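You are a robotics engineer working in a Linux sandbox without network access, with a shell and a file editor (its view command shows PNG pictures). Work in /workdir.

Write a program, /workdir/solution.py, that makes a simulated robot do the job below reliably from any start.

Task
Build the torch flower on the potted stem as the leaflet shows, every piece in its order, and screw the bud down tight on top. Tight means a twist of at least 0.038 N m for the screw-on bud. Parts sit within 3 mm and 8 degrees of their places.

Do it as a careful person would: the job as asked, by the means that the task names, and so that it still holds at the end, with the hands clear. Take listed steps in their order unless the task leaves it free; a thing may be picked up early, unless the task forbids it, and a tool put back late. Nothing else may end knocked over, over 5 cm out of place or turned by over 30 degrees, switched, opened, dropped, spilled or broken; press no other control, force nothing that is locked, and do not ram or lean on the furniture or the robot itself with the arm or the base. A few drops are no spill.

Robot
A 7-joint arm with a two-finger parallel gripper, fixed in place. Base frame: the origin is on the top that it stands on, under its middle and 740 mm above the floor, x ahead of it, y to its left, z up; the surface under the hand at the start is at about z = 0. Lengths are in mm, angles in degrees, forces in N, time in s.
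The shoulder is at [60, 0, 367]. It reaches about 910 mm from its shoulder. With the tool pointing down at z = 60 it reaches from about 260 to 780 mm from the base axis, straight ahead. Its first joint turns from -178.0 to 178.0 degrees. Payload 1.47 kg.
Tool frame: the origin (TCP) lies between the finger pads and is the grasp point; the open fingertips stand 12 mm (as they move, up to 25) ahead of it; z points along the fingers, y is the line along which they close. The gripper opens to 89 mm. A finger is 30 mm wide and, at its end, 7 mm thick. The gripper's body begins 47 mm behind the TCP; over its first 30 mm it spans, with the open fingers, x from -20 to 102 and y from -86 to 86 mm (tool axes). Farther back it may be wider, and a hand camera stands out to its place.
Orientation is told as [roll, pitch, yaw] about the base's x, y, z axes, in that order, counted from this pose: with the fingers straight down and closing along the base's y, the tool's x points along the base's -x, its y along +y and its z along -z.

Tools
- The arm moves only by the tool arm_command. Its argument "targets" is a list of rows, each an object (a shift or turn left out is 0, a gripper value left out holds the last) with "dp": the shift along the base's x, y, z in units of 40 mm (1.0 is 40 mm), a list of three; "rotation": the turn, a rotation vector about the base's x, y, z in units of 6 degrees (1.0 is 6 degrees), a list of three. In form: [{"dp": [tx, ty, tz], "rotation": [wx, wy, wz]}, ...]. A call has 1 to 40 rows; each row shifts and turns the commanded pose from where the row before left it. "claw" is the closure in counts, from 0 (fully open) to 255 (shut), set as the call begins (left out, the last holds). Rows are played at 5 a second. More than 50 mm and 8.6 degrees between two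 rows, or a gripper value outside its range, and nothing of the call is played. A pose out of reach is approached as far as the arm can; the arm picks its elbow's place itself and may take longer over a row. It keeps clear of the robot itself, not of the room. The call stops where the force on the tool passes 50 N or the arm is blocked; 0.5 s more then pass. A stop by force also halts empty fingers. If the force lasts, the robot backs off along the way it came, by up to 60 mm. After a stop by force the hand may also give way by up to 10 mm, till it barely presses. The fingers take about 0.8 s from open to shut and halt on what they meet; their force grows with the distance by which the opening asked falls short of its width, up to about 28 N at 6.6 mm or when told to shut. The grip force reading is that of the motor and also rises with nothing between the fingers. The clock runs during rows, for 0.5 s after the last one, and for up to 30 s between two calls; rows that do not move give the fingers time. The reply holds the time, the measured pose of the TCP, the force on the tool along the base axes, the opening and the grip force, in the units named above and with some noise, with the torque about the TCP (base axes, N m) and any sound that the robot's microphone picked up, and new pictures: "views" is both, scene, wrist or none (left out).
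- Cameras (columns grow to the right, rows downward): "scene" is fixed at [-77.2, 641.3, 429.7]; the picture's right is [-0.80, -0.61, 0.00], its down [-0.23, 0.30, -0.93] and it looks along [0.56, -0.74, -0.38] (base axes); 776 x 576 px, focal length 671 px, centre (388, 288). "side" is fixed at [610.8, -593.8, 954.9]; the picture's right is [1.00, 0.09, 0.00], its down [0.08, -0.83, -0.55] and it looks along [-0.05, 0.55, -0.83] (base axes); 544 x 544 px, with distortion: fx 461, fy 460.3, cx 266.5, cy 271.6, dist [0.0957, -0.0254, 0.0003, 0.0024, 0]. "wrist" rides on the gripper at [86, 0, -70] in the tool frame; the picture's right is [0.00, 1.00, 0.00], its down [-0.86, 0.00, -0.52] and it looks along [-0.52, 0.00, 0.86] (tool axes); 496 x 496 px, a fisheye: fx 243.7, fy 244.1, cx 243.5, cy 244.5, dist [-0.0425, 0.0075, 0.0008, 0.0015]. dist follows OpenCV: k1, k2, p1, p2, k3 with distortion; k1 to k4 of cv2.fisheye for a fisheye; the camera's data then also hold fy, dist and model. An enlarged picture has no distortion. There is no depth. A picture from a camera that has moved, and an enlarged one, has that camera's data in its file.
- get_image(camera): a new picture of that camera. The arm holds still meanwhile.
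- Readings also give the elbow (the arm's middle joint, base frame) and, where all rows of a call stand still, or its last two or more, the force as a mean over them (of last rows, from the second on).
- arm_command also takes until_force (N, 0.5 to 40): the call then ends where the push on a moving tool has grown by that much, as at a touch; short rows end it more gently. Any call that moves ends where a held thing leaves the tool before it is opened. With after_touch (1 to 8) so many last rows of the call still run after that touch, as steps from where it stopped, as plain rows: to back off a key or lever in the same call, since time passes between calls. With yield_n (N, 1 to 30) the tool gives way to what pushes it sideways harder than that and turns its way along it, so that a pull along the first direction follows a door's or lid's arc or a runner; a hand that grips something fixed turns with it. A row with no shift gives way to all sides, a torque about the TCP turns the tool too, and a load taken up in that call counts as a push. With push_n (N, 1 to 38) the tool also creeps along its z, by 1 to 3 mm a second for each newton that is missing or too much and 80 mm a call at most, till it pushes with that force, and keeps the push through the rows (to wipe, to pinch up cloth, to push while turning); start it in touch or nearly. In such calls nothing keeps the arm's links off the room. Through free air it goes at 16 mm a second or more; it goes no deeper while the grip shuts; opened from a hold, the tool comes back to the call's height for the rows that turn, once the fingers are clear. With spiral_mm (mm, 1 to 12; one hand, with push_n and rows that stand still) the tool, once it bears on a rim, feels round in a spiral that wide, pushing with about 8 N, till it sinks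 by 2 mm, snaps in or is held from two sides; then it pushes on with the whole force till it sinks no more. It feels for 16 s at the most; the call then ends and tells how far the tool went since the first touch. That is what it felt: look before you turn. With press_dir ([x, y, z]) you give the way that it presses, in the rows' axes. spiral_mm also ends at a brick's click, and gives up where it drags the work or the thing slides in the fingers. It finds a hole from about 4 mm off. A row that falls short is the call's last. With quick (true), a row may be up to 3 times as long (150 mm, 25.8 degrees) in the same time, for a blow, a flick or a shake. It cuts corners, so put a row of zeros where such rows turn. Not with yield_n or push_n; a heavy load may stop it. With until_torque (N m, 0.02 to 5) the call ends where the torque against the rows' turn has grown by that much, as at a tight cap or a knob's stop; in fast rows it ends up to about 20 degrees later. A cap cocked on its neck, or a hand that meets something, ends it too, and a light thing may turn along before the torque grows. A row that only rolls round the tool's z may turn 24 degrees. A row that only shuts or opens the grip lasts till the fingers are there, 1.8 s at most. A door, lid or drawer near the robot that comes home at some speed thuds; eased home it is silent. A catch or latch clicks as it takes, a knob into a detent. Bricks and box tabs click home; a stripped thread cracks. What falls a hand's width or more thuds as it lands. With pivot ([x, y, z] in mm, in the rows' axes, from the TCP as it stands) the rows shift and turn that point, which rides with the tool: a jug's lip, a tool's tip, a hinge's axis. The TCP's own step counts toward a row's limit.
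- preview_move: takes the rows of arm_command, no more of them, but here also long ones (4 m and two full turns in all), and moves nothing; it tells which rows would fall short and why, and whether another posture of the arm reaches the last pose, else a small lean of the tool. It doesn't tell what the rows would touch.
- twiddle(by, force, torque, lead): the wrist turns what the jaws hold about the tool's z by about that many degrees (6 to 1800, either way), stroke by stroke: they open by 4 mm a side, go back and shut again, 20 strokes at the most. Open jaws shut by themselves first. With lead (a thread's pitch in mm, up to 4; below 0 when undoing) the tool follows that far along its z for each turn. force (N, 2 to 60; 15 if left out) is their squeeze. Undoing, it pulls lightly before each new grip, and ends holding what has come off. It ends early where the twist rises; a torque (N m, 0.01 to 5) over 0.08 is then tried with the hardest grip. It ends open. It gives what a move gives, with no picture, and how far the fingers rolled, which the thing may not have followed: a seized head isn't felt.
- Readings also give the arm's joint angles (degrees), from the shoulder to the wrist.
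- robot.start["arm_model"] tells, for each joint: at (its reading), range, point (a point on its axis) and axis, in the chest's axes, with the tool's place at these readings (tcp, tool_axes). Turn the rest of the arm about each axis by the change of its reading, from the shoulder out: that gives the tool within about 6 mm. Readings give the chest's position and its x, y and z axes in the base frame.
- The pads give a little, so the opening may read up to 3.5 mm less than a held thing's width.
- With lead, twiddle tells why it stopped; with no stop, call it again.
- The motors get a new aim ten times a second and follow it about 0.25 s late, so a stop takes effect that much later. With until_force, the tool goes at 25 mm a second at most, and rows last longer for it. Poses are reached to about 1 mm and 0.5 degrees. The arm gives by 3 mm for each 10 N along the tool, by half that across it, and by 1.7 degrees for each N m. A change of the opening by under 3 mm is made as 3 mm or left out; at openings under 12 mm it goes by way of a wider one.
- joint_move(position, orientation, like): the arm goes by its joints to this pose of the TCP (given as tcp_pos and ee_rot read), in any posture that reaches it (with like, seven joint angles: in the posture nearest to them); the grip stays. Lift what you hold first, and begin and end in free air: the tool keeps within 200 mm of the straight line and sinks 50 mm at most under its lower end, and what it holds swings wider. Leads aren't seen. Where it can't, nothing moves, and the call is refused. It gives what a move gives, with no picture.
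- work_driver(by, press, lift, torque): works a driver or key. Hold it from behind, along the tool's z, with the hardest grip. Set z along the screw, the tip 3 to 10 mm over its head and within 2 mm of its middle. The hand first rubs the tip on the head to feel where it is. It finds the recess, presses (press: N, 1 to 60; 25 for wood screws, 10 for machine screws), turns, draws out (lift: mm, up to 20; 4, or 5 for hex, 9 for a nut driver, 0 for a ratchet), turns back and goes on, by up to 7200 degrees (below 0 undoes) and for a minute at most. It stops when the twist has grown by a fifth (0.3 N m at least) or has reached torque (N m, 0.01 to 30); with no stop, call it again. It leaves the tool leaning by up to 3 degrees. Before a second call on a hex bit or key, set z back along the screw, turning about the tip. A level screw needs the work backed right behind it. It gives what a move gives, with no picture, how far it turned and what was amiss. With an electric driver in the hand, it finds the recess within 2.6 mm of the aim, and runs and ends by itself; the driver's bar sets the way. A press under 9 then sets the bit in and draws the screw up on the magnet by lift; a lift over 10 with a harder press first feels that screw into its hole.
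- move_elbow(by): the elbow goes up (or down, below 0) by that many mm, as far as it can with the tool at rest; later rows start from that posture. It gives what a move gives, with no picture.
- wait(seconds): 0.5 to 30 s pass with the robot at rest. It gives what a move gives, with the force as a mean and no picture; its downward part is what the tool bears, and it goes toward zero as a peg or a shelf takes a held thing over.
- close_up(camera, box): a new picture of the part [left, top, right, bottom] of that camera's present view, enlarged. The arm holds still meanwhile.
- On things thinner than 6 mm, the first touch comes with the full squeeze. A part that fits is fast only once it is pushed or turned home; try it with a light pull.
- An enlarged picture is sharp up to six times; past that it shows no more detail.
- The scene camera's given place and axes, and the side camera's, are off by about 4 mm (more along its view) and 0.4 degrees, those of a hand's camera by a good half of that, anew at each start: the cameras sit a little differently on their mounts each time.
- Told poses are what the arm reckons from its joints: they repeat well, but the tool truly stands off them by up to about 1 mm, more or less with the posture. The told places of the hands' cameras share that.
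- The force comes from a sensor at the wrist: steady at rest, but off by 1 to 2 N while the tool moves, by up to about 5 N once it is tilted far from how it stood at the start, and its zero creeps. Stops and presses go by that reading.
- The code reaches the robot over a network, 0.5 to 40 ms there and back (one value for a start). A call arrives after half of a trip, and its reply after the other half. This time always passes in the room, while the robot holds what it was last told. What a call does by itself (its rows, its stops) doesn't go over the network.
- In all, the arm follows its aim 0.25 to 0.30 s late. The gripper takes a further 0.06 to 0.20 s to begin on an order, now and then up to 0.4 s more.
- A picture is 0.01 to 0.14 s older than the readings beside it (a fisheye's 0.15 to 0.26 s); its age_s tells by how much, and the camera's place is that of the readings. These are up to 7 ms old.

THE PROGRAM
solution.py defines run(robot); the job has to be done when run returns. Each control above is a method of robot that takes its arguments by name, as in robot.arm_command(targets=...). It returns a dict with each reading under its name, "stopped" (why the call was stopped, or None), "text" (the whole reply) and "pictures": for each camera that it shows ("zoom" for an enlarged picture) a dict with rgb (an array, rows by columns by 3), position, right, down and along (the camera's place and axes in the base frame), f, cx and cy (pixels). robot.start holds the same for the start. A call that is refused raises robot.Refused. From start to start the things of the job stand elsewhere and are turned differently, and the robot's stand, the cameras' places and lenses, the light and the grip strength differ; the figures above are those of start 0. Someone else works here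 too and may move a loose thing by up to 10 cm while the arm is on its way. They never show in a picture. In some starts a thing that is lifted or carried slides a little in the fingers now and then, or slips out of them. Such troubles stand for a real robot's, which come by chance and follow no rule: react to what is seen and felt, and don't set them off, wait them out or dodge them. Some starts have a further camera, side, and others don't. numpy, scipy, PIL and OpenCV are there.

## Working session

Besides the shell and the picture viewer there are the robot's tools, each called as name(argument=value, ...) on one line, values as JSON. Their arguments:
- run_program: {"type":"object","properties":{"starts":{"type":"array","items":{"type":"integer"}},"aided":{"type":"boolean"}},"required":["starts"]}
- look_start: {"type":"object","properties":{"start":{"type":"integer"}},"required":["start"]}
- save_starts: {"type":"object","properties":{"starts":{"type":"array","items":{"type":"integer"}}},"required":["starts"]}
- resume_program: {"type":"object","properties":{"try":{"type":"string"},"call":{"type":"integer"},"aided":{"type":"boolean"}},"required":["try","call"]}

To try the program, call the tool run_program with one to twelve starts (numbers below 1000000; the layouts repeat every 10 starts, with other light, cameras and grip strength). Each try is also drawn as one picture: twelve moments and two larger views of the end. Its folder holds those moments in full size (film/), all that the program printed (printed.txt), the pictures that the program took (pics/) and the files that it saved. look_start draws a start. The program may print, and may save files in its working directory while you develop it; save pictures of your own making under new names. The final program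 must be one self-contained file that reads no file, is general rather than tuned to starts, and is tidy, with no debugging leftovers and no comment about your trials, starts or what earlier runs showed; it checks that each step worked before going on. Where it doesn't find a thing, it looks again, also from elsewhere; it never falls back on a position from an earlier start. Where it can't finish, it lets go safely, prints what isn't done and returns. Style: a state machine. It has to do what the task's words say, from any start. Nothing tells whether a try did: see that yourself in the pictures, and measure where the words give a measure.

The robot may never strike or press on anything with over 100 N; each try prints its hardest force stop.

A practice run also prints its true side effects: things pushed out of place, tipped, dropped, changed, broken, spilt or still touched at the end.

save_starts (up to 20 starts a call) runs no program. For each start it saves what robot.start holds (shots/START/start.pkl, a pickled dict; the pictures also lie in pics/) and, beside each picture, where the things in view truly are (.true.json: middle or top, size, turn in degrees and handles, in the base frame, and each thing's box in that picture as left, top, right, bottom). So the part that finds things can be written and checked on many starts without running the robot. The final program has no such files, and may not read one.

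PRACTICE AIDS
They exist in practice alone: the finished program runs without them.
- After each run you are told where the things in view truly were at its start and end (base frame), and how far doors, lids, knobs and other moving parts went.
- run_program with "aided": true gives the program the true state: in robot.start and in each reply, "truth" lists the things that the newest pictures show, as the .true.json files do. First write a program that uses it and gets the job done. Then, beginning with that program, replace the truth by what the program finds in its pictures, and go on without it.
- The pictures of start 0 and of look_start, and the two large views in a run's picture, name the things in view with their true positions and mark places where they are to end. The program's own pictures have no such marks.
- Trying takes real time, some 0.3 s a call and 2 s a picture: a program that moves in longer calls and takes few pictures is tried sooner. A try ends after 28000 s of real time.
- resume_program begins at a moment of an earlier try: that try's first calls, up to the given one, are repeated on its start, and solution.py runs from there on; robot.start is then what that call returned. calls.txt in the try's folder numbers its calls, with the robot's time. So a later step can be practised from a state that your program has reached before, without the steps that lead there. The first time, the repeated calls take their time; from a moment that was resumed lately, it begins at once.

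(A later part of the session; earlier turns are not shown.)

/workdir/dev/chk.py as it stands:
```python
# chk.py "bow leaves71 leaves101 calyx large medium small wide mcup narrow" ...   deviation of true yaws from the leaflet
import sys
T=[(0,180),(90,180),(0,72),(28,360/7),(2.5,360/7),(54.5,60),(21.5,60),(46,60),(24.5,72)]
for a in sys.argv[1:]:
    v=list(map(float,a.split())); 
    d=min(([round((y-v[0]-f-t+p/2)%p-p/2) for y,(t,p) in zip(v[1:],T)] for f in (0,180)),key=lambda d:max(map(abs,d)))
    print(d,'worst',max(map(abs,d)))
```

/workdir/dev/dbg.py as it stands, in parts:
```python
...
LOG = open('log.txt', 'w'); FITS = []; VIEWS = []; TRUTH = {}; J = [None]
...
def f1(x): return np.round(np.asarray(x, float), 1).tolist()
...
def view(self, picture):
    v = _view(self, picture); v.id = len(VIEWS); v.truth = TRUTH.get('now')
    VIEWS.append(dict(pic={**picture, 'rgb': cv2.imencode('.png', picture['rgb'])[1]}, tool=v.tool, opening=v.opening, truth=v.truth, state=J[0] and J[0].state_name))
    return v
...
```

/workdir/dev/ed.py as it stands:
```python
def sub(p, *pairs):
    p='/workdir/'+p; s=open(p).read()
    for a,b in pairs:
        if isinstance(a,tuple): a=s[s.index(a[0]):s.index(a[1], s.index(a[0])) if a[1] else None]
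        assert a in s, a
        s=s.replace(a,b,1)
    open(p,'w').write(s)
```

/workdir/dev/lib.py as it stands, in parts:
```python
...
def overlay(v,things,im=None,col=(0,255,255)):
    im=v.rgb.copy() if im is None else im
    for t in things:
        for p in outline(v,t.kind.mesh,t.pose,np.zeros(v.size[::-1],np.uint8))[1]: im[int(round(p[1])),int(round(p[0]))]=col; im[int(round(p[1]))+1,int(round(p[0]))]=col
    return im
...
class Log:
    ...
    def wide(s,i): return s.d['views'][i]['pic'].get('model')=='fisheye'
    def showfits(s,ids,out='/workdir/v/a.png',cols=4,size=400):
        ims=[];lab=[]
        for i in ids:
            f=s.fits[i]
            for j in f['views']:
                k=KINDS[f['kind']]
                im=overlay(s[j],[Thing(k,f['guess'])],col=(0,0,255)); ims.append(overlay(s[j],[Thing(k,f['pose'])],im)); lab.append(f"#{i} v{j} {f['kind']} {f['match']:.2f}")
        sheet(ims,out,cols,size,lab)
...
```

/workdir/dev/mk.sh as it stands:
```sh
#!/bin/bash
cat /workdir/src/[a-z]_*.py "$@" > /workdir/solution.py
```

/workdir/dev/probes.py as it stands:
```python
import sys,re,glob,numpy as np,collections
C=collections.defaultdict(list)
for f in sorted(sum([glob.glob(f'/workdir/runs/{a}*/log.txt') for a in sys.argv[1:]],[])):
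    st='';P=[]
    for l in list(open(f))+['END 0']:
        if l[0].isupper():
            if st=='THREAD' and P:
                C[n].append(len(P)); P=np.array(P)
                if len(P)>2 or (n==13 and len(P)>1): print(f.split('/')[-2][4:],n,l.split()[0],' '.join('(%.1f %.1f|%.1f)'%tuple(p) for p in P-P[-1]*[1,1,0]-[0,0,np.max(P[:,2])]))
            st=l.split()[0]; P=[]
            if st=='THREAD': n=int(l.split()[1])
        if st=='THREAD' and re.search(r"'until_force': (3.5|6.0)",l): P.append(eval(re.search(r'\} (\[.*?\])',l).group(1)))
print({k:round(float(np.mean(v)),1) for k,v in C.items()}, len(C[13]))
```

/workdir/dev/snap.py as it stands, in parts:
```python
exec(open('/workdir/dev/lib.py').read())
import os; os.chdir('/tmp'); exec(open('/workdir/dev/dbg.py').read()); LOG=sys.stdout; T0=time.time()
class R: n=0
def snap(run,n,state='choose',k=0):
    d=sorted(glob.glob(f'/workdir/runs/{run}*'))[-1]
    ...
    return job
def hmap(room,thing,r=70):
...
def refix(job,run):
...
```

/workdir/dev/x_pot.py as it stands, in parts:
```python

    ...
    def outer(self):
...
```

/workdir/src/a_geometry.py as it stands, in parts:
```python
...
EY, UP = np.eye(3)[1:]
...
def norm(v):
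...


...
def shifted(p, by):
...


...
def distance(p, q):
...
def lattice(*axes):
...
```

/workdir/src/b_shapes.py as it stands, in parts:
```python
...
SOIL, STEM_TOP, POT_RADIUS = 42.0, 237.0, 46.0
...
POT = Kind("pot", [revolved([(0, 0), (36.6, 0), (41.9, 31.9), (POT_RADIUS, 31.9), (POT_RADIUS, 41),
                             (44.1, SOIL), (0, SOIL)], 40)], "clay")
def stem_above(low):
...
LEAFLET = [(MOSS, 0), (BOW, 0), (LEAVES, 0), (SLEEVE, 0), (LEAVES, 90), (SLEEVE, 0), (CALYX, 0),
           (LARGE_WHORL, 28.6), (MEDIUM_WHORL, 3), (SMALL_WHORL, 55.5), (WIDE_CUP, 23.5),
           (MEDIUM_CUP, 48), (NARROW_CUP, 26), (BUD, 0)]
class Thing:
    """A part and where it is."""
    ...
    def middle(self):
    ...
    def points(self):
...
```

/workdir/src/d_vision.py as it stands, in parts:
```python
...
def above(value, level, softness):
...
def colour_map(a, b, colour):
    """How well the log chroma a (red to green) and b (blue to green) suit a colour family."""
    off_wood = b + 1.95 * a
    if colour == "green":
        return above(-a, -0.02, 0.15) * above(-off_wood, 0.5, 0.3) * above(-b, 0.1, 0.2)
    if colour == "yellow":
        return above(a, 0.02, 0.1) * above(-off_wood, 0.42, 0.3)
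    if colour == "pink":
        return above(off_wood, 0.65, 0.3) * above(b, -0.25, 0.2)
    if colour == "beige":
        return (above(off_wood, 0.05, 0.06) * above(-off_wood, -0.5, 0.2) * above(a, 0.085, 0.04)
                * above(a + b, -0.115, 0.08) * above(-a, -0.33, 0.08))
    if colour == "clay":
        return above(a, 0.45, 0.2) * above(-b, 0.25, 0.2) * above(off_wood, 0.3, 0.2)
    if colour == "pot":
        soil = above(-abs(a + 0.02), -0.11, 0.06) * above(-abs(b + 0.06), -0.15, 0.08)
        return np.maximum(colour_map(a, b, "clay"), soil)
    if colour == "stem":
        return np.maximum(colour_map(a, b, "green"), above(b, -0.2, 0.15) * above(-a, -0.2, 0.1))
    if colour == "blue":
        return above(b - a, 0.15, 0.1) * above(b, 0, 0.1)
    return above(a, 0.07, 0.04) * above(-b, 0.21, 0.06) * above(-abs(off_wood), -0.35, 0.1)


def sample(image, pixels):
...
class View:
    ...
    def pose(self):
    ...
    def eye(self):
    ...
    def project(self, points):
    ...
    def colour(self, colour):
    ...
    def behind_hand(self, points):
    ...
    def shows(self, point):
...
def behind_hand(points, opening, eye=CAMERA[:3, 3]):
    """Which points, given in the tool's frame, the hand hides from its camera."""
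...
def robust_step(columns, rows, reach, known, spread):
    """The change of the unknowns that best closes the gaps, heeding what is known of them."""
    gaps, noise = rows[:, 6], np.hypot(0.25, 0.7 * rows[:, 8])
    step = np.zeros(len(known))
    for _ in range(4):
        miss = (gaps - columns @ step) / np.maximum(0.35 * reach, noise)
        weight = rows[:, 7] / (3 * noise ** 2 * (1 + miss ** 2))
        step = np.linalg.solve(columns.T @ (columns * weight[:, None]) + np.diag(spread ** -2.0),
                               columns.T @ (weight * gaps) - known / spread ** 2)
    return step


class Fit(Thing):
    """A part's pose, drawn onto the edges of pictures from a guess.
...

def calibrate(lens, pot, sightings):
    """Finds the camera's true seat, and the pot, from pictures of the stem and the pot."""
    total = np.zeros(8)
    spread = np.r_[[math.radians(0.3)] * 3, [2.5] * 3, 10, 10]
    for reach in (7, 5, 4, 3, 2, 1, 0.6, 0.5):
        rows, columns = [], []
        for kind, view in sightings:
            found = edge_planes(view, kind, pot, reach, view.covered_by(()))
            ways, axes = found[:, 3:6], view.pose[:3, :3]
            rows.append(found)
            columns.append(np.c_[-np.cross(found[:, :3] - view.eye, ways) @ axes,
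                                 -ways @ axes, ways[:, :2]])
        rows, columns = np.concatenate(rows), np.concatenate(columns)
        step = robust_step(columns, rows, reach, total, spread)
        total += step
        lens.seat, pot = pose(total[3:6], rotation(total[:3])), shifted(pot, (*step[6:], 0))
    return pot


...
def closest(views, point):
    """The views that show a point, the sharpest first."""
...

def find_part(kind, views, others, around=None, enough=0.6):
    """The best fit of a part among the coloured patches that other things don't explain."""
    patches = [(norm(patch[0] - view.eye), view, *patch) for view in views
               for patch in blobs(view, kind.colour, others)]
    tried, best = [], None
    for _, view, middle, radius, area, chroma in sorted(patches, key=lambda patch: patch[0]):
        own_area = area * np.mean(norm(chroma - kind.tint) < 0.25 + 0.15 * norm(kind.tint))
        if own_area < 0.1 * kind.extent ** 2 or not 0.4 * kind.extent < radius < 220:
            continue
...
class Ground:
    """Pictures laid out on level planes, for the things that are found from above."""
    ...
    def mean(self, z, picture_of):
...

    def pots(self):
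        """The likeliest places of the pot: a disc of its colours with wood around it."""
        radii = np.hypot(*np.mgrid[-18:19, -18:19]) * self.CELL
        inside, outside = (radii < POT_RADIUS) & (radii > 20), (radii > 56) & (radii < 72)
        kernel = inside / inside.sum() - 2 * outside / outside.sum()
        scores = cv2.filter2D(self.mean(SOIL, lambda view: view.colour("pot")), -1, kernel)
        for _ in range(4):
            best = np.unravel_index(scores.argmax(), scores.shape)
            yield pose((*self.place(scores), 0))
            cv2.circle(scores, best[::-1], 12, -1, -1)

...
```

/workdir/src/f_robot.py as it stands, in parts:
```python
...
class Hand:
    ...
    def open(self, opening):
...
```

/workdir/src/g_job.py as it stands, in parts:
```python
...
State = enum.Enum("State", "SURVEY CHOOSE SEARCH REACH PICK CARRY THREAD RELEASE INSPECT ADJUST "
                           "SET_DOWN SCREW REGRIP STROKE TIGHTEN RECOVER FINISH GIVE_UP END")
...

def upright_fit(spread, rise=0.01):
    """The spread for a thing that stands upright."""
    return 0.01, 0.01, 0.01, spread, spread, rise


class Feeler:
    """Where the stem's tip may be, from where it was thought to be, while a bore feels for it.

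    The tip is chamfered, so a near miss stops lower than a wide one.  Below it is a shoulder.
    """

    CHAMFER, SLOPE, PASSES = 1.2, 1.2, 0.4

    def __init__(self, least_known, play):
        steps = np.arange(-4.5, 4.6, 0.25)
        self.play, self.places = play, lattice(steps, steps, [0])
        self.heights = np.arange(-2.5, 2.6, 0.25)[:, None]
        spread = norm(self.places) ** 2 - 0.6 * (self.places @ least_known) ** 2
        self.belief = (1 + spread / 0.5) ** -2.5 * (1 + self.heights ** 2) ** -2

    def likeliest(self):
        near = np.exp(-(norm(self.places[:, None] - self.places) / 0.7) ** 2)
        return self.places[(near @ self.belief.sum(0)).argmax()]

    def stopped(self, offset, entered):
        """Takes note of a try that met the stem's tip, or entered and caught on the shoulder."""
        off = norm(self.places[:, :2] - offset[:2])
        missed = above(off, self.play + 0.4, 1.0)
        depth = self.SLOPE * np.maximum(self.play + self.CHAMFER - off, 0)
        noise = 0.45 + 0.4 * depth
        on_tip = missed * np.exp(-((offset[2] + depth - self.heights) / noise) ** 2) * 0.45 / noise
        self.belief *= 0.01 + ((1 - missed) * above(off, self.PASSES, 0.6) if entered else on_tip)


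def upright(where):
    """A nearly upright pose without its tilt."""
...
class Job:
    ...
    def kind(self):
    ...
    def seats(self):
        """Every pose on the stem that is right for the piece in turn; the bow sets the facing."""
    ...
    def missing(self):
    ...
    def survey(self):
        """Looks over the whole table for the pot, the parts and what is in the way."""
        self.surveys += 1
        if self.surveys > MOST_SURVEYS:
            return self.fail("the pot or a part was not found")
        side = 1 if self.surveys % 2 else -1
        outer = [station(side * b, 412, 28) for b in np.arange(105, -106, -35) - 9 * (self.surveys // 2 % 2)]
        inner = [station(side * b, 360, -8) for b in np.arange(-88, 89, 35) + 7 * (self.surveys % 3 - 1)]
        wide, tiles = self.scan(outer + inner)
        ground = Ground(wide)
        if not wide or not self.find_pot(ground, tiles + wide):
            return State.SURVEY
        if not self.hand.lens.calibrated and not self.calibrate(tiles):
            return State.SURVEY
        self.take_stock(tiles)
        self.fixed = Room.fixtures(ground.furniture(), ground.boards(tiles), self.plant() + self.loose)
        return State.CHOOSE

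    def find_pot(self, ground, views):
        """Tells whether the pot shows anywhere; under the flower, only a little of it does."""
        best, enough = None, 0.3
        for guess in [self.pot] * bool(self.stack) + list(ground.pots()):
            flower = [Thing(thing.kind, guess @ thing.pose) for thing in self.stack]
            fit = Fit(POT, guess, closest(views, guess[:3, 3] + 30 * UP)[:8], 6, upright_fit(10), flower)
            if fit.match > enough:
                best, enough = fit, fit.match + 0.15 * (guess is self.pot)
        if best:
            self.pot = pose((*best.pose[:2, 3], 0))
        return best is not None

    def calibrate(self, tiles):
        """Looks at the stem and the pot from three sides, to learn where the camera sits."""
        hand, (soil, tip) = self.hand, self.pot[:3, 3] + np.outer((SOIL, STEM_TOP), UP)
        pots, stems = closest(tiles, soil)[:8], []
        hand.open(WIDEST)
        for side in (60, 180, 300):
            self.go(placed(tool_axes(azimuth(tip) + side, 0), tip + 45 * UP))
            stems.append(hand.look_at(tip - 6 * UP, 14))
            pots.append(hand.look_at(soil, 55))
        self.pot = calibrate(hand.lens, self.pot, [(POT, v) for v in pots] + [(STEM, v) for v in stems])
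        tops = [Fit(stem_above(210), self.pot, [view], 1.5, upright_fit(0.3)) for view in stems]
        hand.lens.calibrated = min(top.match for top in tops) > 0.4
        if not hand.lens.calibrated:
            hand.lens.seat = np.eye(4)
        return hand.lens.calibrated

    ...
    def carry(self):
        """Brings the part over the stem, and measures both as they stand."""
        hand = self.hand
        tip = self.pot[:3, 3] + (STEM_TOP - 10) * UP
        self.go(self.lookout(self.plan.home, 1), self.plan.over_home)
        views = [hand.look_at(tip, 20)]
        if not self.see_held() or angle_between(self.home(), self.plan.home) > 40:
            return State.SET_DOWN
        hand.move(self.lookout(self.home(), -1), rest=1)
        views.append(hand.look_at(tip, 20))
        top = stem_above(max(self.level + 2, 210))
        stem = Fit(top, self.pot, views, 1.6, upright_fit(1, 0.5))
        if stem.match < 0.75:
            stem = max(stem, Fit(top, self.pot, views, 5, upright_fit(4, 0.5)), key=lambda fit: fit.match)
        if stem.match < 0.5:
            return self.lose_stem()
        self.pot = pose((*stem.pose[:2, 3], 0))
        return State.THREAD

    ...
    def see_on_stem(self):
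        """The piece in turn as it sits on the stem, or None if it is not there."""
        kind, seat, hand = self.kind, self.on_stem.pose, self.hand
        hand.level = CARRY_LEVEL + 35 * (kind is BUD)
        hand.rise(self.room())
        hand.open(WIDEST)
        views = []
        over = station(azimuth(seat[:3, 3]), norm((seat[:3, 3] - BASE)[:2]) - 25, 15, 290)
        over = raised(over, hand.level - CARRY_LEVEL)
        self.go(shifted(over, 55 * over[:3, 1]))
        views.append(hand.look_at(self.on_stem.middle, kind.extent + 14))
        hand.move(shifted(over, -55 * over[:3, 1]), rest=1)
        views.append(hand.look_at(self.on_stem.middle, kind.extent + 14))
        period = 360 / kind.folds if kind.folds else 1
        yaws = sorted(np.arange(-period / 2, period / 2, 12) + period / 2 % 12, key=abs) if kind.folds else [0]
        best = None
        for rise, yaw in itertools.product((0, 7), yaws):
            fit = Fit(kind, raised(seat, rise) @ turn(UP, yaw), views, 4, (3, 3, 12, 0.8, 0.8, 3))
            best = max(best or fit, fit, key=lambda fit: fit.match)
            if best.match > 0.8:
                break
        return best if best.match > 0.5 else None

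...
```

```bash
cd /workdir && cat > /tmp/e.py <<'E'
exec(open('dev/ed.py').read())
sub('src/d_vision.py',
('''    if colour == "stem":
        return np.maximum(colour_map(a, b, "green"), above(b, -0.2, 0.15) * above(-a, -0.2, 0.1))
''','''    if colour == "metal":
        return above(b, -0.2, 0.15) * above(-a, -0.2, 0.1)
    if colour == "stem":
        return np.maximum(colour_map(a, b, "green"), colour_map(a, b, "metal"))
'''),
('''def find_part(kind,''','''def find_stem(top, pot, views):
    """The best fit, near a guess, of the stem's top with its metal tip; None if it isn't there."""
    def tipped(pots):
        tips = pots[:, :3, 3] + (STEM_TOP - 3) * UP
        shares = [np.maximum(sample(view.colour("metal"), view.project(tips)[None])[0],
                             view.behind_hand(tips)) for view in views]
        return np.min(shares, 0) > 0.5

    best = Fit(top, pot, views, 1.6, upright_fit(1, 0.5))
    if best.match < 0.75:
        steps = np.arange(-15, 15.1, 2.5)
        pots = shifted(pot, lattice(steps, steps, [0]))
        for guess in sorted(pots[tipped(pots)], key=lambda guess: distance(guess, pot))[:20]:
            best = max(best, Fit(top, guess, views, 2.5, upright_fit(2, 0.5)), key=match_of)
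    return best if best.match > 0.5 and tipped(best.pose[None])[0] else None


def find_part(kind,'''),
('''def calibrate(lens,''','''def match_of(fit):
    return fit.match


def upright_fit(spread, rise=0.01):
    """The spread for a thing that stands upright."""
    return 0.01, 0.01, 0.01, spread, spread, rise


def calibrate(lens,'''),
('''    def pots(self):
        """The likeliest places of the pot: a disc of its colours with wood around it."""
        radii = np.hypot(*np.mgrid[-18:19, -18:19]) * self.CELL
''','''    def pots(self, flower):
        """The likeliest places of the pot, by its colours and those of the pieces on its stem."""
        radii = np.hypot(*np.mgrid[-19:20, -19:20]) * self.CELL
'''),
('''        for _ in range(4):
            best = np.unravel_index(scores.argmax(), scores.shape)
''','''        for piece in flower:
            kernel = np.zeros(radii.shape)
            kernel[tuple(np.round(piece.points[:, :2] / self.CELL + 19).astype(int).T)] = 1
            shares = self.mean(piece.middle[2], lambda view: view.colour(piece.kind.colour))
            scores += cv2.filter2D(shares, -1, kernel / kernel.sum())
        for _ in range(4):
            best = np.unravel_index(scores.argmax(), scores.shape)
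'''))
s=open('src/g_job.py').read()
a=s.index('def upright_fit('); b=s.index('class Feeler:'); s=s[:a]+s[b:]
a=s.index('    def find_pot(self'); b=s.index('    def calibrate(self')
s=s[:a]+'''    def find_pot(self, ground, views):
        """Tells whether the pot shows anywhere, or else the uppermost wide piece that hides it."""
        pieces = [Thing(POT, np.eye(4))] + [t for t in self.stack if t.kind.radius > 25]
        best, enough = None, 0.4
        for guess in ground.pots(pieces[1:]):
            plant = [Thing(piece.kind, guess @ piece.pose) for piece in pieces]
            for i in {0, len(plant) - 1}:
                near = closest(views, plant[i].middle)[:8]
                fit = Fit(plant[i].kind, plant[i].pose, near, 6, upright_fit(10), plant[i + 1:])
                if fit.match > enough:
                    best, enough = fit, fit.match
        if best:
            self.pot = pose((*best.pose[:2, 3], 0))
        return best is not None

'''+s[b:]
open('src/g_job.py','w').write(s)
sub('src/g_job.py',
('''        top = stem_above(max(self.level + 2, 210))
        stem = Fit(top, self.pot, views, 1.6, upright_fit(1, 0.5))
        if stem.match < 0.75:
            stem = max(stem, Fit(top, self.pot, views, 5, upright_fit(4, 0.5)), key=lambda fit: fit.match)
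        if stem.match < 0.5:
''','''        stem = find_stem(stem_above(max(self.level + 2, 210)), self.pot, views)
        if stem is None:
'''),
("best = max(best or fit, fit, key=lambda fit: fit.match)","best = max(best or fit, fit, key=match_of)"),
('''self.plant() + self.loose)
        return State.CHOOSE
''','''self.plant() + self.loose)
        if self.kind in self.missing():
            self.on_stem = Thing(self.kind, self.seats()[0])
            return State.INSPECT
        return State.CHOOSE
'''))
E
python /tmp/e.py; cat > dev/t54.py <<'E'
exec(open('/workdir/dev/lib.py').read())
rng=np.random.default_rng(0); bad=n=0; far=[]; T=0
for run in sys.argv[1:]:
    L=Log(run); lev=[SOIL+sum(k.rise for k,_ in LEAFLET[:i]) for i in range(14)]
    for i,f in enumerate(L.fits):
        if f['state']=='carry' and f['kind']=='stem' and f['reach']<2:
            top=stem_above(max(lev[f['n']]+2,210)); V=[L[j] for j in f['views']]; n+=1
            r=find_stem(top,f['guess'],V)
            if r is None: print(run,i,'NONE',round(f['match'],2)); continue
            t0=time.time()
            for d in (5,10,14,22,40):
                a=rng.uniform(0,6.3); q=find_stem(top,shifted(r.pose*np.r_[1,1,1,1]-np.outer([0,0,1,0],[0,0,0,r.pose[2,3]]),(d*np.cos(a),d*np.sin(a),0)),V)
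                far.append((d,q is None,q is not None and distance(q.pose,r.pose)>1.2))
                if far[-1][2]: print(run,i,d,'FALSE',round(q.match,2),round(distance(q.pose,r.pose),1))
            T=max(T,time.time()-t0); L.c={}
far=np.array(far); print(n,T,[(d,far[far[:,0]==d,1:].sum(0).tolist()) for d in (5,10,14,22,40)])
E
timeout 550 python dev/t54.py 035_start84 035_start85 035_start88 034_start82 034_start81 033_start89 031_start76 033_start86
```

```text
035_start84 163 22 FALSE 0.92 1.3
035_start84 266 14 FALSE 0.79 5.4
035_start85 117 5 FALSE 0.93 1.9
035_start85 173 22 FALSE 0.62 23.1
035_start85 206 NONE 0.76
035_start85 230 5 FALSE 0.8 4.8
035_start85 230 14 FALSE 0.97 1.3
035_start88 184 5 FALSE 0.92 16.0
035_start88 184 10 FALSE 0.91 13.3
035_start88 184 14 FALSE 0.91 13.6
035_start88 227 NONE 0.91
034_start82 159 22 FALSE 0.69 16.4
034_start82 163 5 FALSE 0.79 3.2
034_start82 259 22 FALSE 0.74 19.4
034_start81 227 5 FALSE 0.82 3.0
034_start81 319 10 FALSE 0.87 1.5
034_start81 319 14 FALSE 0.83 5.6
034_start81 319 22 FALSE 0.65 17.1
033_start89 114 NONE 0.77
033_start89 154 10 FALSE 0.8 1.4
033_start89 193 5 FALSE 0.94 1.2
033_start89 193 10 FALSE 0.91 2.3
033_start89 193 14 FALSE 0.94 2.3
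033_start89 230 5 FALSE 0.81 6.0
033_start89 230 14 FALSE 0.8 6.4
033_start89 230 22 FALSE 0.77 5.9
033_start89 230 40 FALSE 0.68 21.3
033_start86 218 22 FALSE 0.85 3.1
033_start86 252 5 FALSE 0.81 5.8
033_start86 252 10 FALSE 0.8 5.6
033_start86 252 22 FALSE 0.6 18.4
99 1.7578444480895996 [(5, [1, 8]), (10, [0, 5]), (14, [2, 6]), (22, [73, 8]), (40, [95, 1])]
```

```bash
cd /workdir && python - <<'E'
exec(open('/workdir/dev/lib.py').read())
ims=[]
for r,i in (('035_start85',206),('035_start88',227),('033_start89',114),('035_start88',184),('033_start89',230),('033_start86',252)):
    L=Log(r); f=L.fits[i]
    for j in f['views']:
        v=L[j]; im=overlay(v,[Thing(stem_above(210),f['pose'])]); c=v.project(f['pose'][:3,3]+(STEM_TOP-3)*UP); cv2.circle(im,tuple(np.int32(c).tolist()),4,(255,0,0),1); im=cv2.resize(im,(280,280)); cv2.putText(im,f"{r[-2:]} {i} n{f['n']} m{sample(v.colour('metal'),c[None,None])[0,0]:.1f}",(4,14),0,0.5,(255,255,0)); ims.append(im)
cv2.imwrite('/workdir/v/a.png',np.vstack([np.hstack(ims[:6]),np.hstack(ims[6:])])[...,::-1])
E
```

```text
(no output)
```

View /workdir/v/a.png

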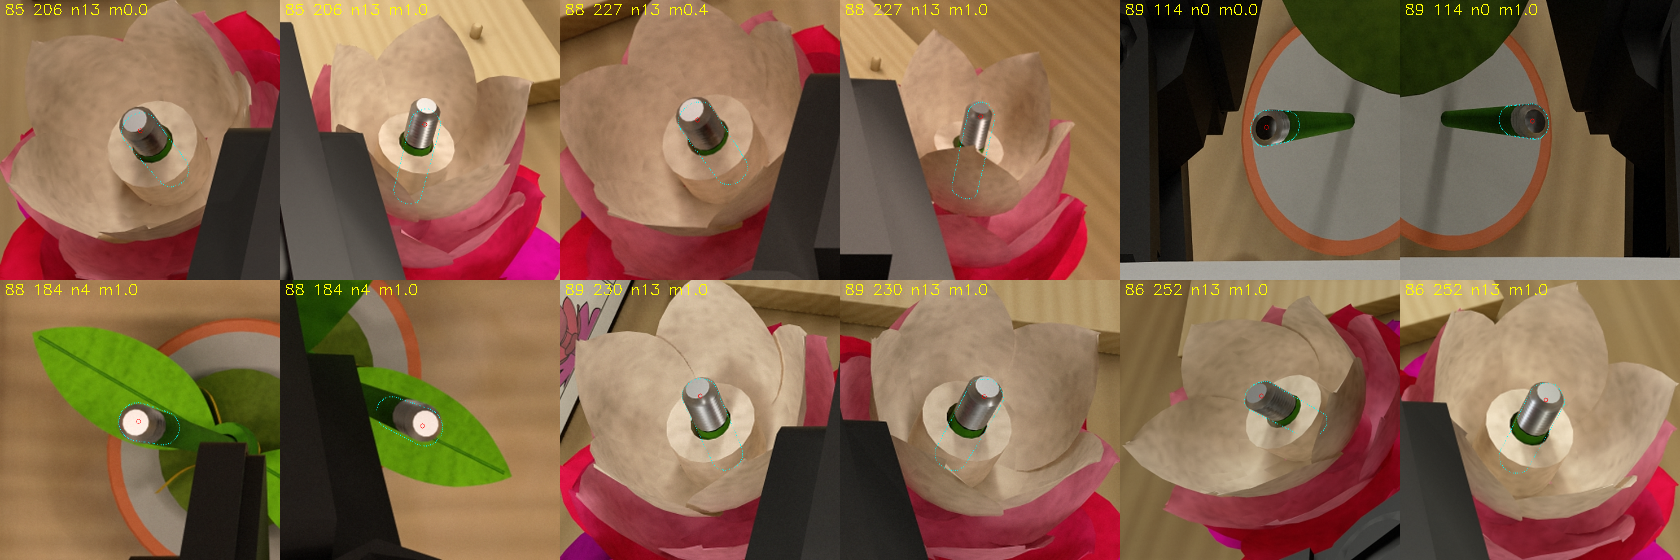

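```bash
cd /workdir && cat > /tmp/e.py <<'E'
exec(open('dev/ed.py').read())
s=open('src/d_vision.py').read()
a=s.index('def find_stem('); b=s.index('def find_part(')
s=s[:a]+'''def find_stem(top, pot, views):
    """The fit of the stem's top where the pot was, or a very good one close by, or None."""
    best = Fit(top, pot, views, 1.6, upright_fit(1, 0.5))
    if best.match < 0.78:
        for guess in shifted(pot, lattice(np.arange(-9, 10, 3), np.arange(-9, 10, 3), [0])):
            if all(view.shows(guess[:3, 3] + STEM_TOP * UP) for view in views):
                best = max(best, Fit(top, guess, views, 2.5, upright_fit(2, 0.5)), key=match_of)
    return best if best.match > (0.55 if distance(best.pose, pot) < 3 else 0.8) else None


'''+s[b:]
open('src/d_vision.py','w').write(s)
sub('src/d_vision.py',
('''    if colour == "metal":
        return above(b, -0.2, 0.15) * above(-a, -0.2, 0.1)
    if colour == "stem":
        return np.maximum(colour_map(a, b, "green"), colour_map(a, b, "metal"))
''','''    if colour == "stem":
        return np.maximum(colour_map(a, b, "green"), above(b, -0.2, 0.15) * above(-a, -0.2, 0.1))
'''))
sub('dev/t54.py',("            t0=time.time()\n","            if distance(r.pose,f['pose'])>0.5: print(run,i,'DIFF',round(f['match'],2),round(r.match,2),round(distance(r.pose,f['pose']),1))\n            t0=time.time()\n"),(">1.2",">2"))
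E
python /tmp/e.py; timeout 570 python dev/t54.py 035_start84 035_start85 035_start88 034_start82 034_start81 033_start89 031_start76 033_start86
```

```text
035_start85 206 DIFF 0.76 0.87 1.3
035_start88 184 5 FALSE 0.82 6.5
035_start88 184 10 FALSE 0.88 10.4
035_start88 184 14 FALSE 0.81 15.2
034_start82 159 5 FALSE 0.83 3.6
034_start82 159 14 FALSE 0.83 3.7
034_start81 227 14 FALSE 0.83 2.2
033_start89 114 22 FALSE 0.66 21.8
033_start89 141 40 FALSE 0.66 40.0
033_start89 146 5 FALSE 0.81 4.9
033_start89 154 22 FALSE 0.67 23.3
033_start89 193 5 FALSE 0.93 2.3
033_start89 193 14 FALSE 0.91 2.4
033_start89 230 14 FALSE 0.8 6.5
033_start86 194 DIFF 0.77 0.77 1.2
033_start86 194 10 FALSE 0.77 9.1
99 5.76078724861145 [(5, [7, 4]), (10, [8, 2]), (14, [58, 5]), (22, [97, 2]), (40, [98, 1])]
```

```bash
cd /workdir && cat > /tmp/e.py <<'E'
exec(open('dev/ed.py').read())
sub('src/d_vision.py',
('''    best = Fit(top, pot, views, 1.6, upright_fit(1, 0.5))
    if best.match < 0.78:
''','''    best = near = Fit(top, pot, views, 1.6, upright_fit(1, 0.5))
    if near.match < 0.78:
'''),
('''    return best if best.match > (0.55 if''','''    best = best if best.match > near.match + 0.05 else near
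    return best if best.match > (0.55 if'''))
E
python /tmp/e.py; cat > dev/t55.py <<'E'
exec(open('/workdir/dev/snap.py').read())
for a in sys.argv[1:]:
    r,n=a.split(':'); n=int(n); L=Log(r); job=snap(r,n,'survey'); job.hand.lens=L.lens
    f=next(f for f in L.fits if f['state']=='survey' and f['n']==n and f['kind']=='pot'); i=f['views'][0] if f['views'] else None
    lo=hi=i
    while lo>1 and L.d['views'][lo-1]['state']=='survey': lo-=1
    k=0; V=[]
    for j in range(lo,L.n):
        k+=L.wide(j)
        if k>13 or L.d['views'][j]['state']!='survey': break
        V.append(L[j])
    W=[v for v in V if v.fisheye is not None]; T=[v for v in V if v.fisheye is None]; job.state_name='survey'
    truth=[u['centre'] for v in V for u in v.truth or [] if 'pot' in u['name']][0]; LOG=open('/dev/null','w'); FITS.clear()
    t0=time.time(); ok=job.find_pot(Ground(W),T+W); print(a,ok,f1(job.pot[:2,3]-truth[:2]),f'{time.time()-t0:.0f}s',[(f['kind'][:3],round(float(f['match']),2),round(norm(f['guess'][:2,3]-truth[:2]))) for f in FITS])
E
grep -l "^SURVEY [1-9]" runs/0[234]*/log.txt | grep -v "03[789]" | while read f; do echo -n "$(echo $f | cut -d/ -f2):$(grep "^SURVEY [1-9]" $f | cut -d' ' -f2 | sort -un | tr '\n' ',') "; done; echo; timeout 550 python dev/t55.py 040_start87:9 040_start87:6 040_start87:3 040_start84:3 035_start85:13 035_start84:0 034_start80:0 033_start89:0
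```

```text
026_start42:1, 029_start65:6, 031_start76:5, 031_start77:13, 035_start85:13, 040_start84:3, 040_start87:3,6,9, 
040_start87:9 True [-0.7, -0.5] 5s [('pot', 0.81, 2), ('med', 0.96, 2), ('pot', 0.12, 47), ('med', 0.23, 47), ('pot', 0.08, 48), ('med', 0.28, 48), ('pot', 0.07, 48), ('med', 0.26, 48)]
040_start87:6 True [-0.0, -0.3] 4s [('pot', 0.92, 2), ('lea', 0.91, 2), ('pot', 0.09, 47), ('lea', 0.18, 47), ('pot', 0.09, 49), ('lea', 0.31, 49), ('pot', 0.08, 48), ('lea', 0.36, 48)]
040_start87:3 True [0.2, -0.5] 4s [('pot', 0.9, 2), ('lea', 0.97, 2), ('pot', 0.09, 47), ('lea', 0.29, 47), ('pot', 0.08, 50), ('lea', 0.29, 50), ('pot', 0.06, 404), ('lea', 0.2, 404)]
040_start84:3 True [-0.4, -1.7] 4s [('pot', 0.9, 1), ('lea', 0.96, 1), ('pot', 0.08, 48), ('lea', 0.28, 48), ('pot', 0.07, 49), ('lea', 0.29, 49), ('pot', 0.06, 517), ('lea', 0.05, 517)]
035_start85:13 True [0.7, 1.1] 6s [('pot', 0.91, 2), ('med', 0.66, 2), ('pot', 0.09, 50), ('med', 0.2, 50), ('pot', 0.12, 50), ('med', 0.14, 50), ('pot', 0.09, 46), ('med', 0.27, 46)]
035_start84:0 True [0.3, -1.3] 2s [('pot', 0.94, 9), ('pot', 0.04, 743), ('pot', 0.06, 583), ('pot', 0.05, 1112)]
034_start80:0 True [-1.4, 0.6] 2s [('pot', 0.96, 10), ('pot', 0.05, 508), ('pot', 0.05, 981), ('pot', 0.05, 1002)]
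033_start89:0 True [0.8, 0.2] 2s [('pot', 0.92, 6), ('pot', 0.06, 846), ('pot', 0.05, 682), ('pot', 0.04, 969)]
```

```bash
cd /workdir && cat > /tmp/e.py <<'E'
exec(open('dev/ed.py').read())
s=open('src/g_job.py').read()
a=s.index('    def find_pot(self'); b=s.index('    def calibrate(self')
s=s[:a]+'''    def find_pot(self, ground, views):
        """Tells whether the pot shows anywhere; under the flower, only a little of it does."""
        best = max((Fit(POT, guess, closest(views, guess[:3, 3] + 30 * UP)[:8], 6, upright_fit(10),
                        [Thing(piece.kind, guess @ piece.pose) for piece in self.stack])
                    for guess in ground.pots(self.stack)), key=match_of)
        if best.match > 0.3:
            self.pot = pose((*best.pose[:2, 3], 0))
        return best.match > 0.3

'''+s[b:]
open('src/g_job.py','w').write(s)
E
python /tmp/e.py; timeout 550 python dev/t55.py 040_start87:9 040_start87:6 040_start87:3 035_start85:13 031_start77:13; bash dev/mk.sh dev/dbg.py dev/x_pot.py
```

```text
040_start87:9 True [0.0, -0.5] 5s [('pot', 0.81, 2), ('pot', 0.08, 50), ('pot', 0.08, 49), ('pot', 0.07, 1293)]
040_start87:6 True [-0.0, -0.3] 4s [('pot', 0.92, 2), ('pot', 0.08, 51), ('pot', 0.1, 48), ('pot', 0.1, 47)]
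040_start87:3 True [-0.2, -0.4] 3s [('pot', 0.9, 2), ('pot', 0.09, 47), ('pot', 0.08, 50), ('pot', 0.06, 404)]
035_start85:13 True [0.7, 1.1] 7s [('pot', 0.91, 2), ('pot', 0.09, 50), ('pot', 0.07, 47), ('pot', 0.1, 51)]
031_start77:13 True [0.6, 0.6] 7s [('pot', 0.82, 2), ('pot', 0.08, 49), ('pot', 0.06, 48), ('pot', 0.1, 47)]
```

run_program(starts=[84,87], aided=true)

```text
start 84: the program ran to its end; ended at 1882 s after 1643 calls; force stops 0; side effects: none; picture: runs/041_start84/film.png
truly, at the start (base frame, mm): weighted stem pot middle [393.0, 348.0, 118.0], turned 89.0 degrees; moss disc middle [46.0, 238.0, 23.0], turned 0.0 degrees; ribbon bow middle [209.0, 182.0, 15.0], turned 61.0 degrees; leaf pair middle [129.0, 497.0, 11.0], turned -147.0 degrees; stem sleeve middle [256.0, 472.0, 8.0], turned 85.0 degrees; leaf pair middle [-30.0, 438.0, 11.0], turned 108.0 degrees; stem sleeve middle [210.0, 316.0, 26.0], turned -58.0 degrees; calyx middle [128.0, 308.0, 24.0], turned 0.0 degrees; large whorl middle [726.0, 418.0, 26.0], turned 0.0 degrees; medium whorl middle [536.0, 424.0, 26.0], turned 91.0 degrees; small whorl middle [735.0, 285.0, 29.0], turned 0.0 degrees; wide petal cup middle [642.0, 319.0, 35.0], turned -179.0 degrees; medium petal cup middle [582.0, 240.0, 35.0], turned 25.0 degrees; narrow petal cup middle [670.0, 166.0, 17.0], turned 175.0 degrees; screw-on bud middle [253.0, 284.0, 13.0], turned 51.0 degrees; greenery board middle [105.0, 338.0, 13.0], turned 0.0 degrees
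truly, at the end (base frame, mm): weighted stem pot middle [396.0, 353.0, 118.0], turned 66.0 degrees; moss disc middle [397.0, 353.0, 46.0], turned -96.0 degrees; ribbon bow middle [394.0, 353.0, 57.0], turned 84.0 degrees; leaf pair middle [397.0, 352.0, 71.0], turned -95.0 degrees; stem sleeve middle [396.0, 352.0, 85.0], turned -34.0 degrees; leaf pair middle [397.0, 352.0, 101.0], turned -7.0 degrees; stem sleeve middle [396.0, 353.0, 114.0], turned 130.0 degrees; calyx middle [395.0, 351.0, 128.0], turned -136.0 degrees; large whorl middle [396.0, 350.0, 142.0], turned -95.0 degrees; medium whorl middle [397.0, 355.0, 157.0], turned 85.0 degrees; small whorl middle [396.0, 353.0, 176.0], turned 137.0 degrees; wide petal cup middle [396.0, 353.0, 196.0], turned 98.0 degrees; medium petal cup middle [396.0, 353.0, 212.0], turned 115.0 degrees; narrow petal cup middle [397.0, 353.0, 227.0], turned 68.0 degrees; screw-on bud middle [396.0, 353.0, 254.0], turned 58.0 degrees; greenery board middle [106.0, 338.0, 13.0], turned 0.0 degrees
0:survey choose reach pick carry thread release inspect; 3:choose reach pick JUMP carry set_down survey choose reach pick carry thread release inspect; 4:choose reach pick carry thread release inspect adjust release inspect; 6:choose JUMP reach pick carry thread release inspect; 9:choose reach pick JUMP carry set_down survey choose reach pick carry SLIPPED search choose reach pick carry thread release inspect; 11:choose reach pick carry thread release JUMP inspect search choose search survey choose reach search choose search survey choose reach search choose search survey choose reach search choose search survey choose reach search choose search survey inspect; 13:choose reach search choose reach pick JUMP carry set_down survey choose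 reach pick carry thread release inspect JUMP screw regrip inspect search choose search survey inspect screw regrip stroke regrip stroke regrip stroke regrip stroke regrip stroke regrip stroke regrip stroke regrip stroke regrip stroke regrip stroke regrip tighten regrip tighten regrip tighten inspect finish

start 87: the program ran to its end; ended at 1735 s after 1416 calls; force stops 0; side effects: none; picture: runs/041_start87/film.png
truly, at the start (base frame, mm): weighted stem pot middle [502.0, -104.0, 118.0], turned -128.0 degrees; moss disc middle [191.0, 83.0, 23.0], turned -29.0 degrees; ribbon bow middle [332.0, 288.0, 10.0], turned -29.0 degrees; leaf pair middle [309.0, 252.0, 26.0], turned -29.0 degrees; stem sleeve middle [198.0, 175.0, 26.0], turned -3.0 degrees; leaf pair middle [277.0, 195.0, 26.0], turned -29.0 degrees; stem sleeve middle [180.0, 206.0, 8.0], turned 131.0 degrees; calyx middle [339.0, -5.0, 24.0], turned 128.0 degrees; large whorl middle [804.0, -223.0, 26.0], turned -44.0 degrees; medium whorl middle [706.0, -123.0, 26.0], turned -44.0 degrees; small whorl middle [697.0, -378.0, 29.0], turned 32.0 degrees; wide petal cup middle [597.0, -166.0, 35.0], turned -40.0 degrees; medium petal cup middle [534.0, -262.0, 35.0], turned 171.0 degrees; narrow petal cup middle [593.0, -406.0, 17.0], turned -44.0 degrees; screw-on bud middle [455.0, 99.0, 12.0], turned -146.0 degrees; greenery board middle [292.0, 141.0, 13.0], turned -29.0 degrees
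truly, at the end (base frame, mm): weighted stem pot middle [504.0, -103.0, 118.0], turned -132.0 degrees; moss disc middle [504.0, -103.0, 46.0], turned -85.0 degrees; ribbon bow middle [504.0, -106.0, 57.0], turned 157.0 degrees; leaf pair middle [505.0, -103.0, 71.0], turned -23.0 degrees; stem sleeve middle [504.0, -103.0, 85.0], turned -68.0 degrees; leaf pair middle [505.0, -103.0, 101.0], turned -113.0 degrees; stem sleeve middle [504.0, -103.0, 114.0], turned 130.0 degrees; calyx middle [502.0, -102.0, 128.0], turned 159.0 degrees; large whorl middle [502.0, -104.0, 142.0], turned -173.0 degrees; medium whorl middle [507.0, -103.0, 157.0], turned 7.0 degrees; small whorl middle [504.0, -103.0, 176.0], turned -148.0 degrees; wide petal cup middle [505.0, -103.0, 196.0], turned -4.0 degrees; medium petal cup middle [505.0, -103.0, 212.0], turned -111.0 degrees; narrow petal cup middle [505.0, -102.0, 227.0], turned 89.0 degrees; screw-on bud middle [504.0, -103.0, 254.0], turned -50.0 degrees; greenery board middle [292.0, 141.0, 13.0], turned -29.0 degrees
0:survey choose reach pick carry thread release inspect; 3:choose reach pick JUMP carry set_down survey choose reach pick carry thread release inspect; 5:choose reach search choose reach pick carry thread release inspect; 6:choose JUMP reach pick search choose reach pick carry thread release inspect; 9:choose reach pick JUMP carry set_down survey choose reach pick carry thread release inspect; 11:choose reach pick carry thread release JUMP inspect search choose search survey choose reach search choose search survey choose reach search choose search survey inspect; 12:choose reach pick carry thread release inspect adjust release inspect; 13:choose reach pick JUMP carry set_down survey choose reach pick carry thread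 release inspect JUMP screw regrip inspect search choose search survey inspect screw regrip stroke regrip stroke regrip stroke regrip stroke regrip stroke regrip stroke regrip stroke regrip stroke regrip stroke regrip stroke regrip tighten regrip tighten inspect finish
```

```bash
cd /workdir && python dev/chk.py "84 -95 -7 -136 -95 85 137 98 115 68" "157 -23 -113 159 -173 7 -148 -4 -111 89"; for s in 84 87; do awk '/JUMP \(30/{p=1} /^CHOOSE 12/{exit} p&&/found|fit#[0-9]+ medium/&&!/NONE/{print}' runs/041_start$s/log.txt | awk '/found/||n++<0' | cut -c1-130; done; python dev/probes.py 041 | cut -c1-250; grep -A3 "^REACH 5" runs/041_start87/log.txt | head -0; awk '/^CHOOSE 5/{p=1} p&&!/^   c/&&!/^     off/{print; n++} n>9{exit}' runs/041_start87/log.txt | cut -c1-150;  awk '/JUMP \(8/{p=1} p&&!/^     off/{print; n++} n>16{exit}' runs/041_start87/log.txt | cut -c1-170
```

```text
[1, -1, -4, -1, -2, -2, -8, -15, 32] worst 32
[0, 0, 2, 2, 2, 0, -2, -14, -20] worst 20
  found medium petal cup 0.67 [584.2, 256.6, 37.8] err[191.2, -90.4, -174.2] tilt 129.7/0  2.1s
  found medium petal cup 0.74 [597.2, 250.1, 26.8] err[204.2, -96.9, -185.2] tilt 141.0/0  2.6s
  found medium petal cup 0.52 [571.0, 272.5, 31.6] err[178.0, -74.5, -180.4] tilt 151.3/0  1.0s
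  found medium petal cup 0.52 [318.5, 519.4, 30.1] err[-74.5, 172.4, -181.9] tilt 143.7/0  2.2s
  found medium petal cup 1.00 [595.6, 56.4, 37.0] err[93.6, 160.4, -175.0] tilt 114.8/0  0.9s
  found medium petal cup 0.85 [563.8, 68.8, 32.5] err[61.8, 172.8, -179.5] tilt 53.4/0  1.4s
start84 1 RELEASE (1.2 0.7|0.0) (1.2 0.0|0.0) (0.0 0.0|-4.2)
start84 3 RELEASE (0.1 0.0|0.0) (-0.1 -0.1|0.0) (0.0 0.0|-5.2)
start84 4 RELEASE (1.2 -0.5|-0.8) (1.0 0.6|0.0) (0.0 0.0|-17.2)
start87 3 RELEASE (1.1 0.3|-0.7) (2.1 -0.6|0.0) (1.6 0.7|0.0) (0.0 0.0|-16.9)
start87 4 RELEASE (1.3 -0.5|0.0) (0.5 -0.9|-0.5) (0.0 0.0|-16.6)
start87 5 RELEASE (1.1 -0.3|-0.7) (2.5 0.1|0.0) (0.0 0.0|-17.8)
start87 6 RELEASE (1.8 -0.5|-0.1) (3.0 -1.0|-0.1) (2.4 -2.1|0.0) (0.7 -0.4|-10.9) (0.2 0.4|-11.2) (0.3 -0.9|-11.0) (0.0 0.0|-16.6)
start87 10 RELEASE (-0.9 -0.7|-0.3) (-1.0 -0.8|0.0) (0.0 0.0|-4.5)
{0: 1.0, 1: 2.0, 2: 1.5, 3: 3.5, 4: 3.0, 5: 2.0, 6: 4.0, 7: 1.0, 8: 1.0, 9: 1.0, 10: 2.0, 11: 1.0, 12: 2.0, 13: 1.0} 2
CHOOSE 5 stem sleeve real 287s
  plan cost 9.4 lean -36 wtilt 36 contact 5.5 drop 1 brush 0.0 width 13.7 pick [182.4, 204.5, 35.4]
REACH 5 stem sleeve real 291s
  fit#255 stem sleeve 0.37 moved [-1.7, 1.2, 0.3] 0.2deg err[-0.9, 0.2, -0.2] tilt 0.1/0 
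SEARCH 5 stem sleeve real 294s
  found stem sleeve 0.86 [180.4, 205.4, 7.3] err[0.4, -0.6, -0.7] tilt 0.2/0  0.3s
CHOOSE 5 stem sleeve real 301s
  plan cost 12.5 lean -28 wtilt 28 contact 5.4 drop 49 brush 0.0 width 13.7 pick [178.4, 206.5, 35.1]
REACH 5 stem sleeve real 303s
  fit#263 stem sleeve 0.43 moved [-1.6, 0.9, 0.2] 0.1deg err[-1.3, 0.3, -0.6] tilt 0.1/0 
  JUMP (8, 6)
REACH 6 calyx real 328s
   c445 544s arm_c {'targets': 1, 'claw': 183} [489.4, -45.3, 290.2] F [0.8, 0.0, 0.5] T 0.0 w 24.8 [-14, -14, 9, 143, 0, 36, 8]
   c446 548s joint {'position': [349.8, -8.9, 289.6], 'like': [-6.4, -27.4, 0.0, 148.2, 7.0, 66.8, -141.7]} [349.4, -8.9, 289.3] F [0.4, -0.1, 0.4] T 0.02 w 24.8 [-4, -27
   c447 550s arm_c {'targets': 8} [341.2, -9.0, 97.0] F [0.5, -0.3, 0.6] T 0.01 w 24.8 [0, 3, -4, 160, 17, 25, -151]
  fit#269 calyx 1.00 moved [0.3, 0.5, 0.0] 0.5deg err[13.7, -22.5, -0.1] tilt 0.3/0 yawerr 4.2
PICK 6 calyx real 331s
   c449 550s arm_c {'targets': 1} [342.0, -8.7, 97.2] F [0.2, -0.3, 0.3] T 0.01 w 24.8 [0, 3, -4, 160, 17, 25, -151]
   c450 554s arm_c {'targets': 15, 'until_force': 4.0} [337.6, -2.0, 52.8] F [0.5, -0.3, 0.3] T 0.01 w 24.8 [-2, 14, 2, 159, 27, 15, -159]
   c451 555s arm_c {'targets': 1, 'claw': 255} [337.6, -2.0, 52.8] F [0.5, -0.3, 0.3] T 0.01 w 0.0 [-2, 14, 2, 159, 27, 15, -159]
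   c452 556s arm_c {'targets': 1, 'claw': 183} [337.6, -2.0, 52.7] F [0.4, -0.2, 0.4] T 0.01 w 24.8 [-2, 14, 2, 159, 27, 15, -159]
   c453 558s arm_c {'targets': 4} [342.5, -7.9, 97.5] F [0.6, 0.0, 0.6] T 0.02 w 24.8 [0, 3, -3, 160, 17, 25, -151]
SEARCH 6 calyx real 333s
   c454 559s arm_c {'targets': 1, 'claw': 255} [342.4, -7.9, 97.4] F [0.6, 0.0, 0.5] T 0.02 w 0.0 [0, 3, -3, 160, 17, 25, -151]
   c455 561s arm_c {'targets': 6} [350.3, -8.1, 288.2] F [0.2, -0.1, -0.1] T 0.0 w 0.0 [-4, -27, -2, 148, 6, 66, -140]
   c456 564s joint {'position': [384.5, -102.5, 289.7], 'like': [-17.4, -37.7, -0.0, 162.7, 0.0, 36.0, -0.0]} [384.7, -102.6, 289.4] F [0.9, 0.1, 0.5] T -0.01 w 0.0 [-17,
   c457 565s arm_c {'targets': 3} [384.1, -102.5, 290.0] F [0.9, 0.1, 0.5] T -0.01 w 0.0 [-17, -38, 0, 162, 0, 36, 0]
```

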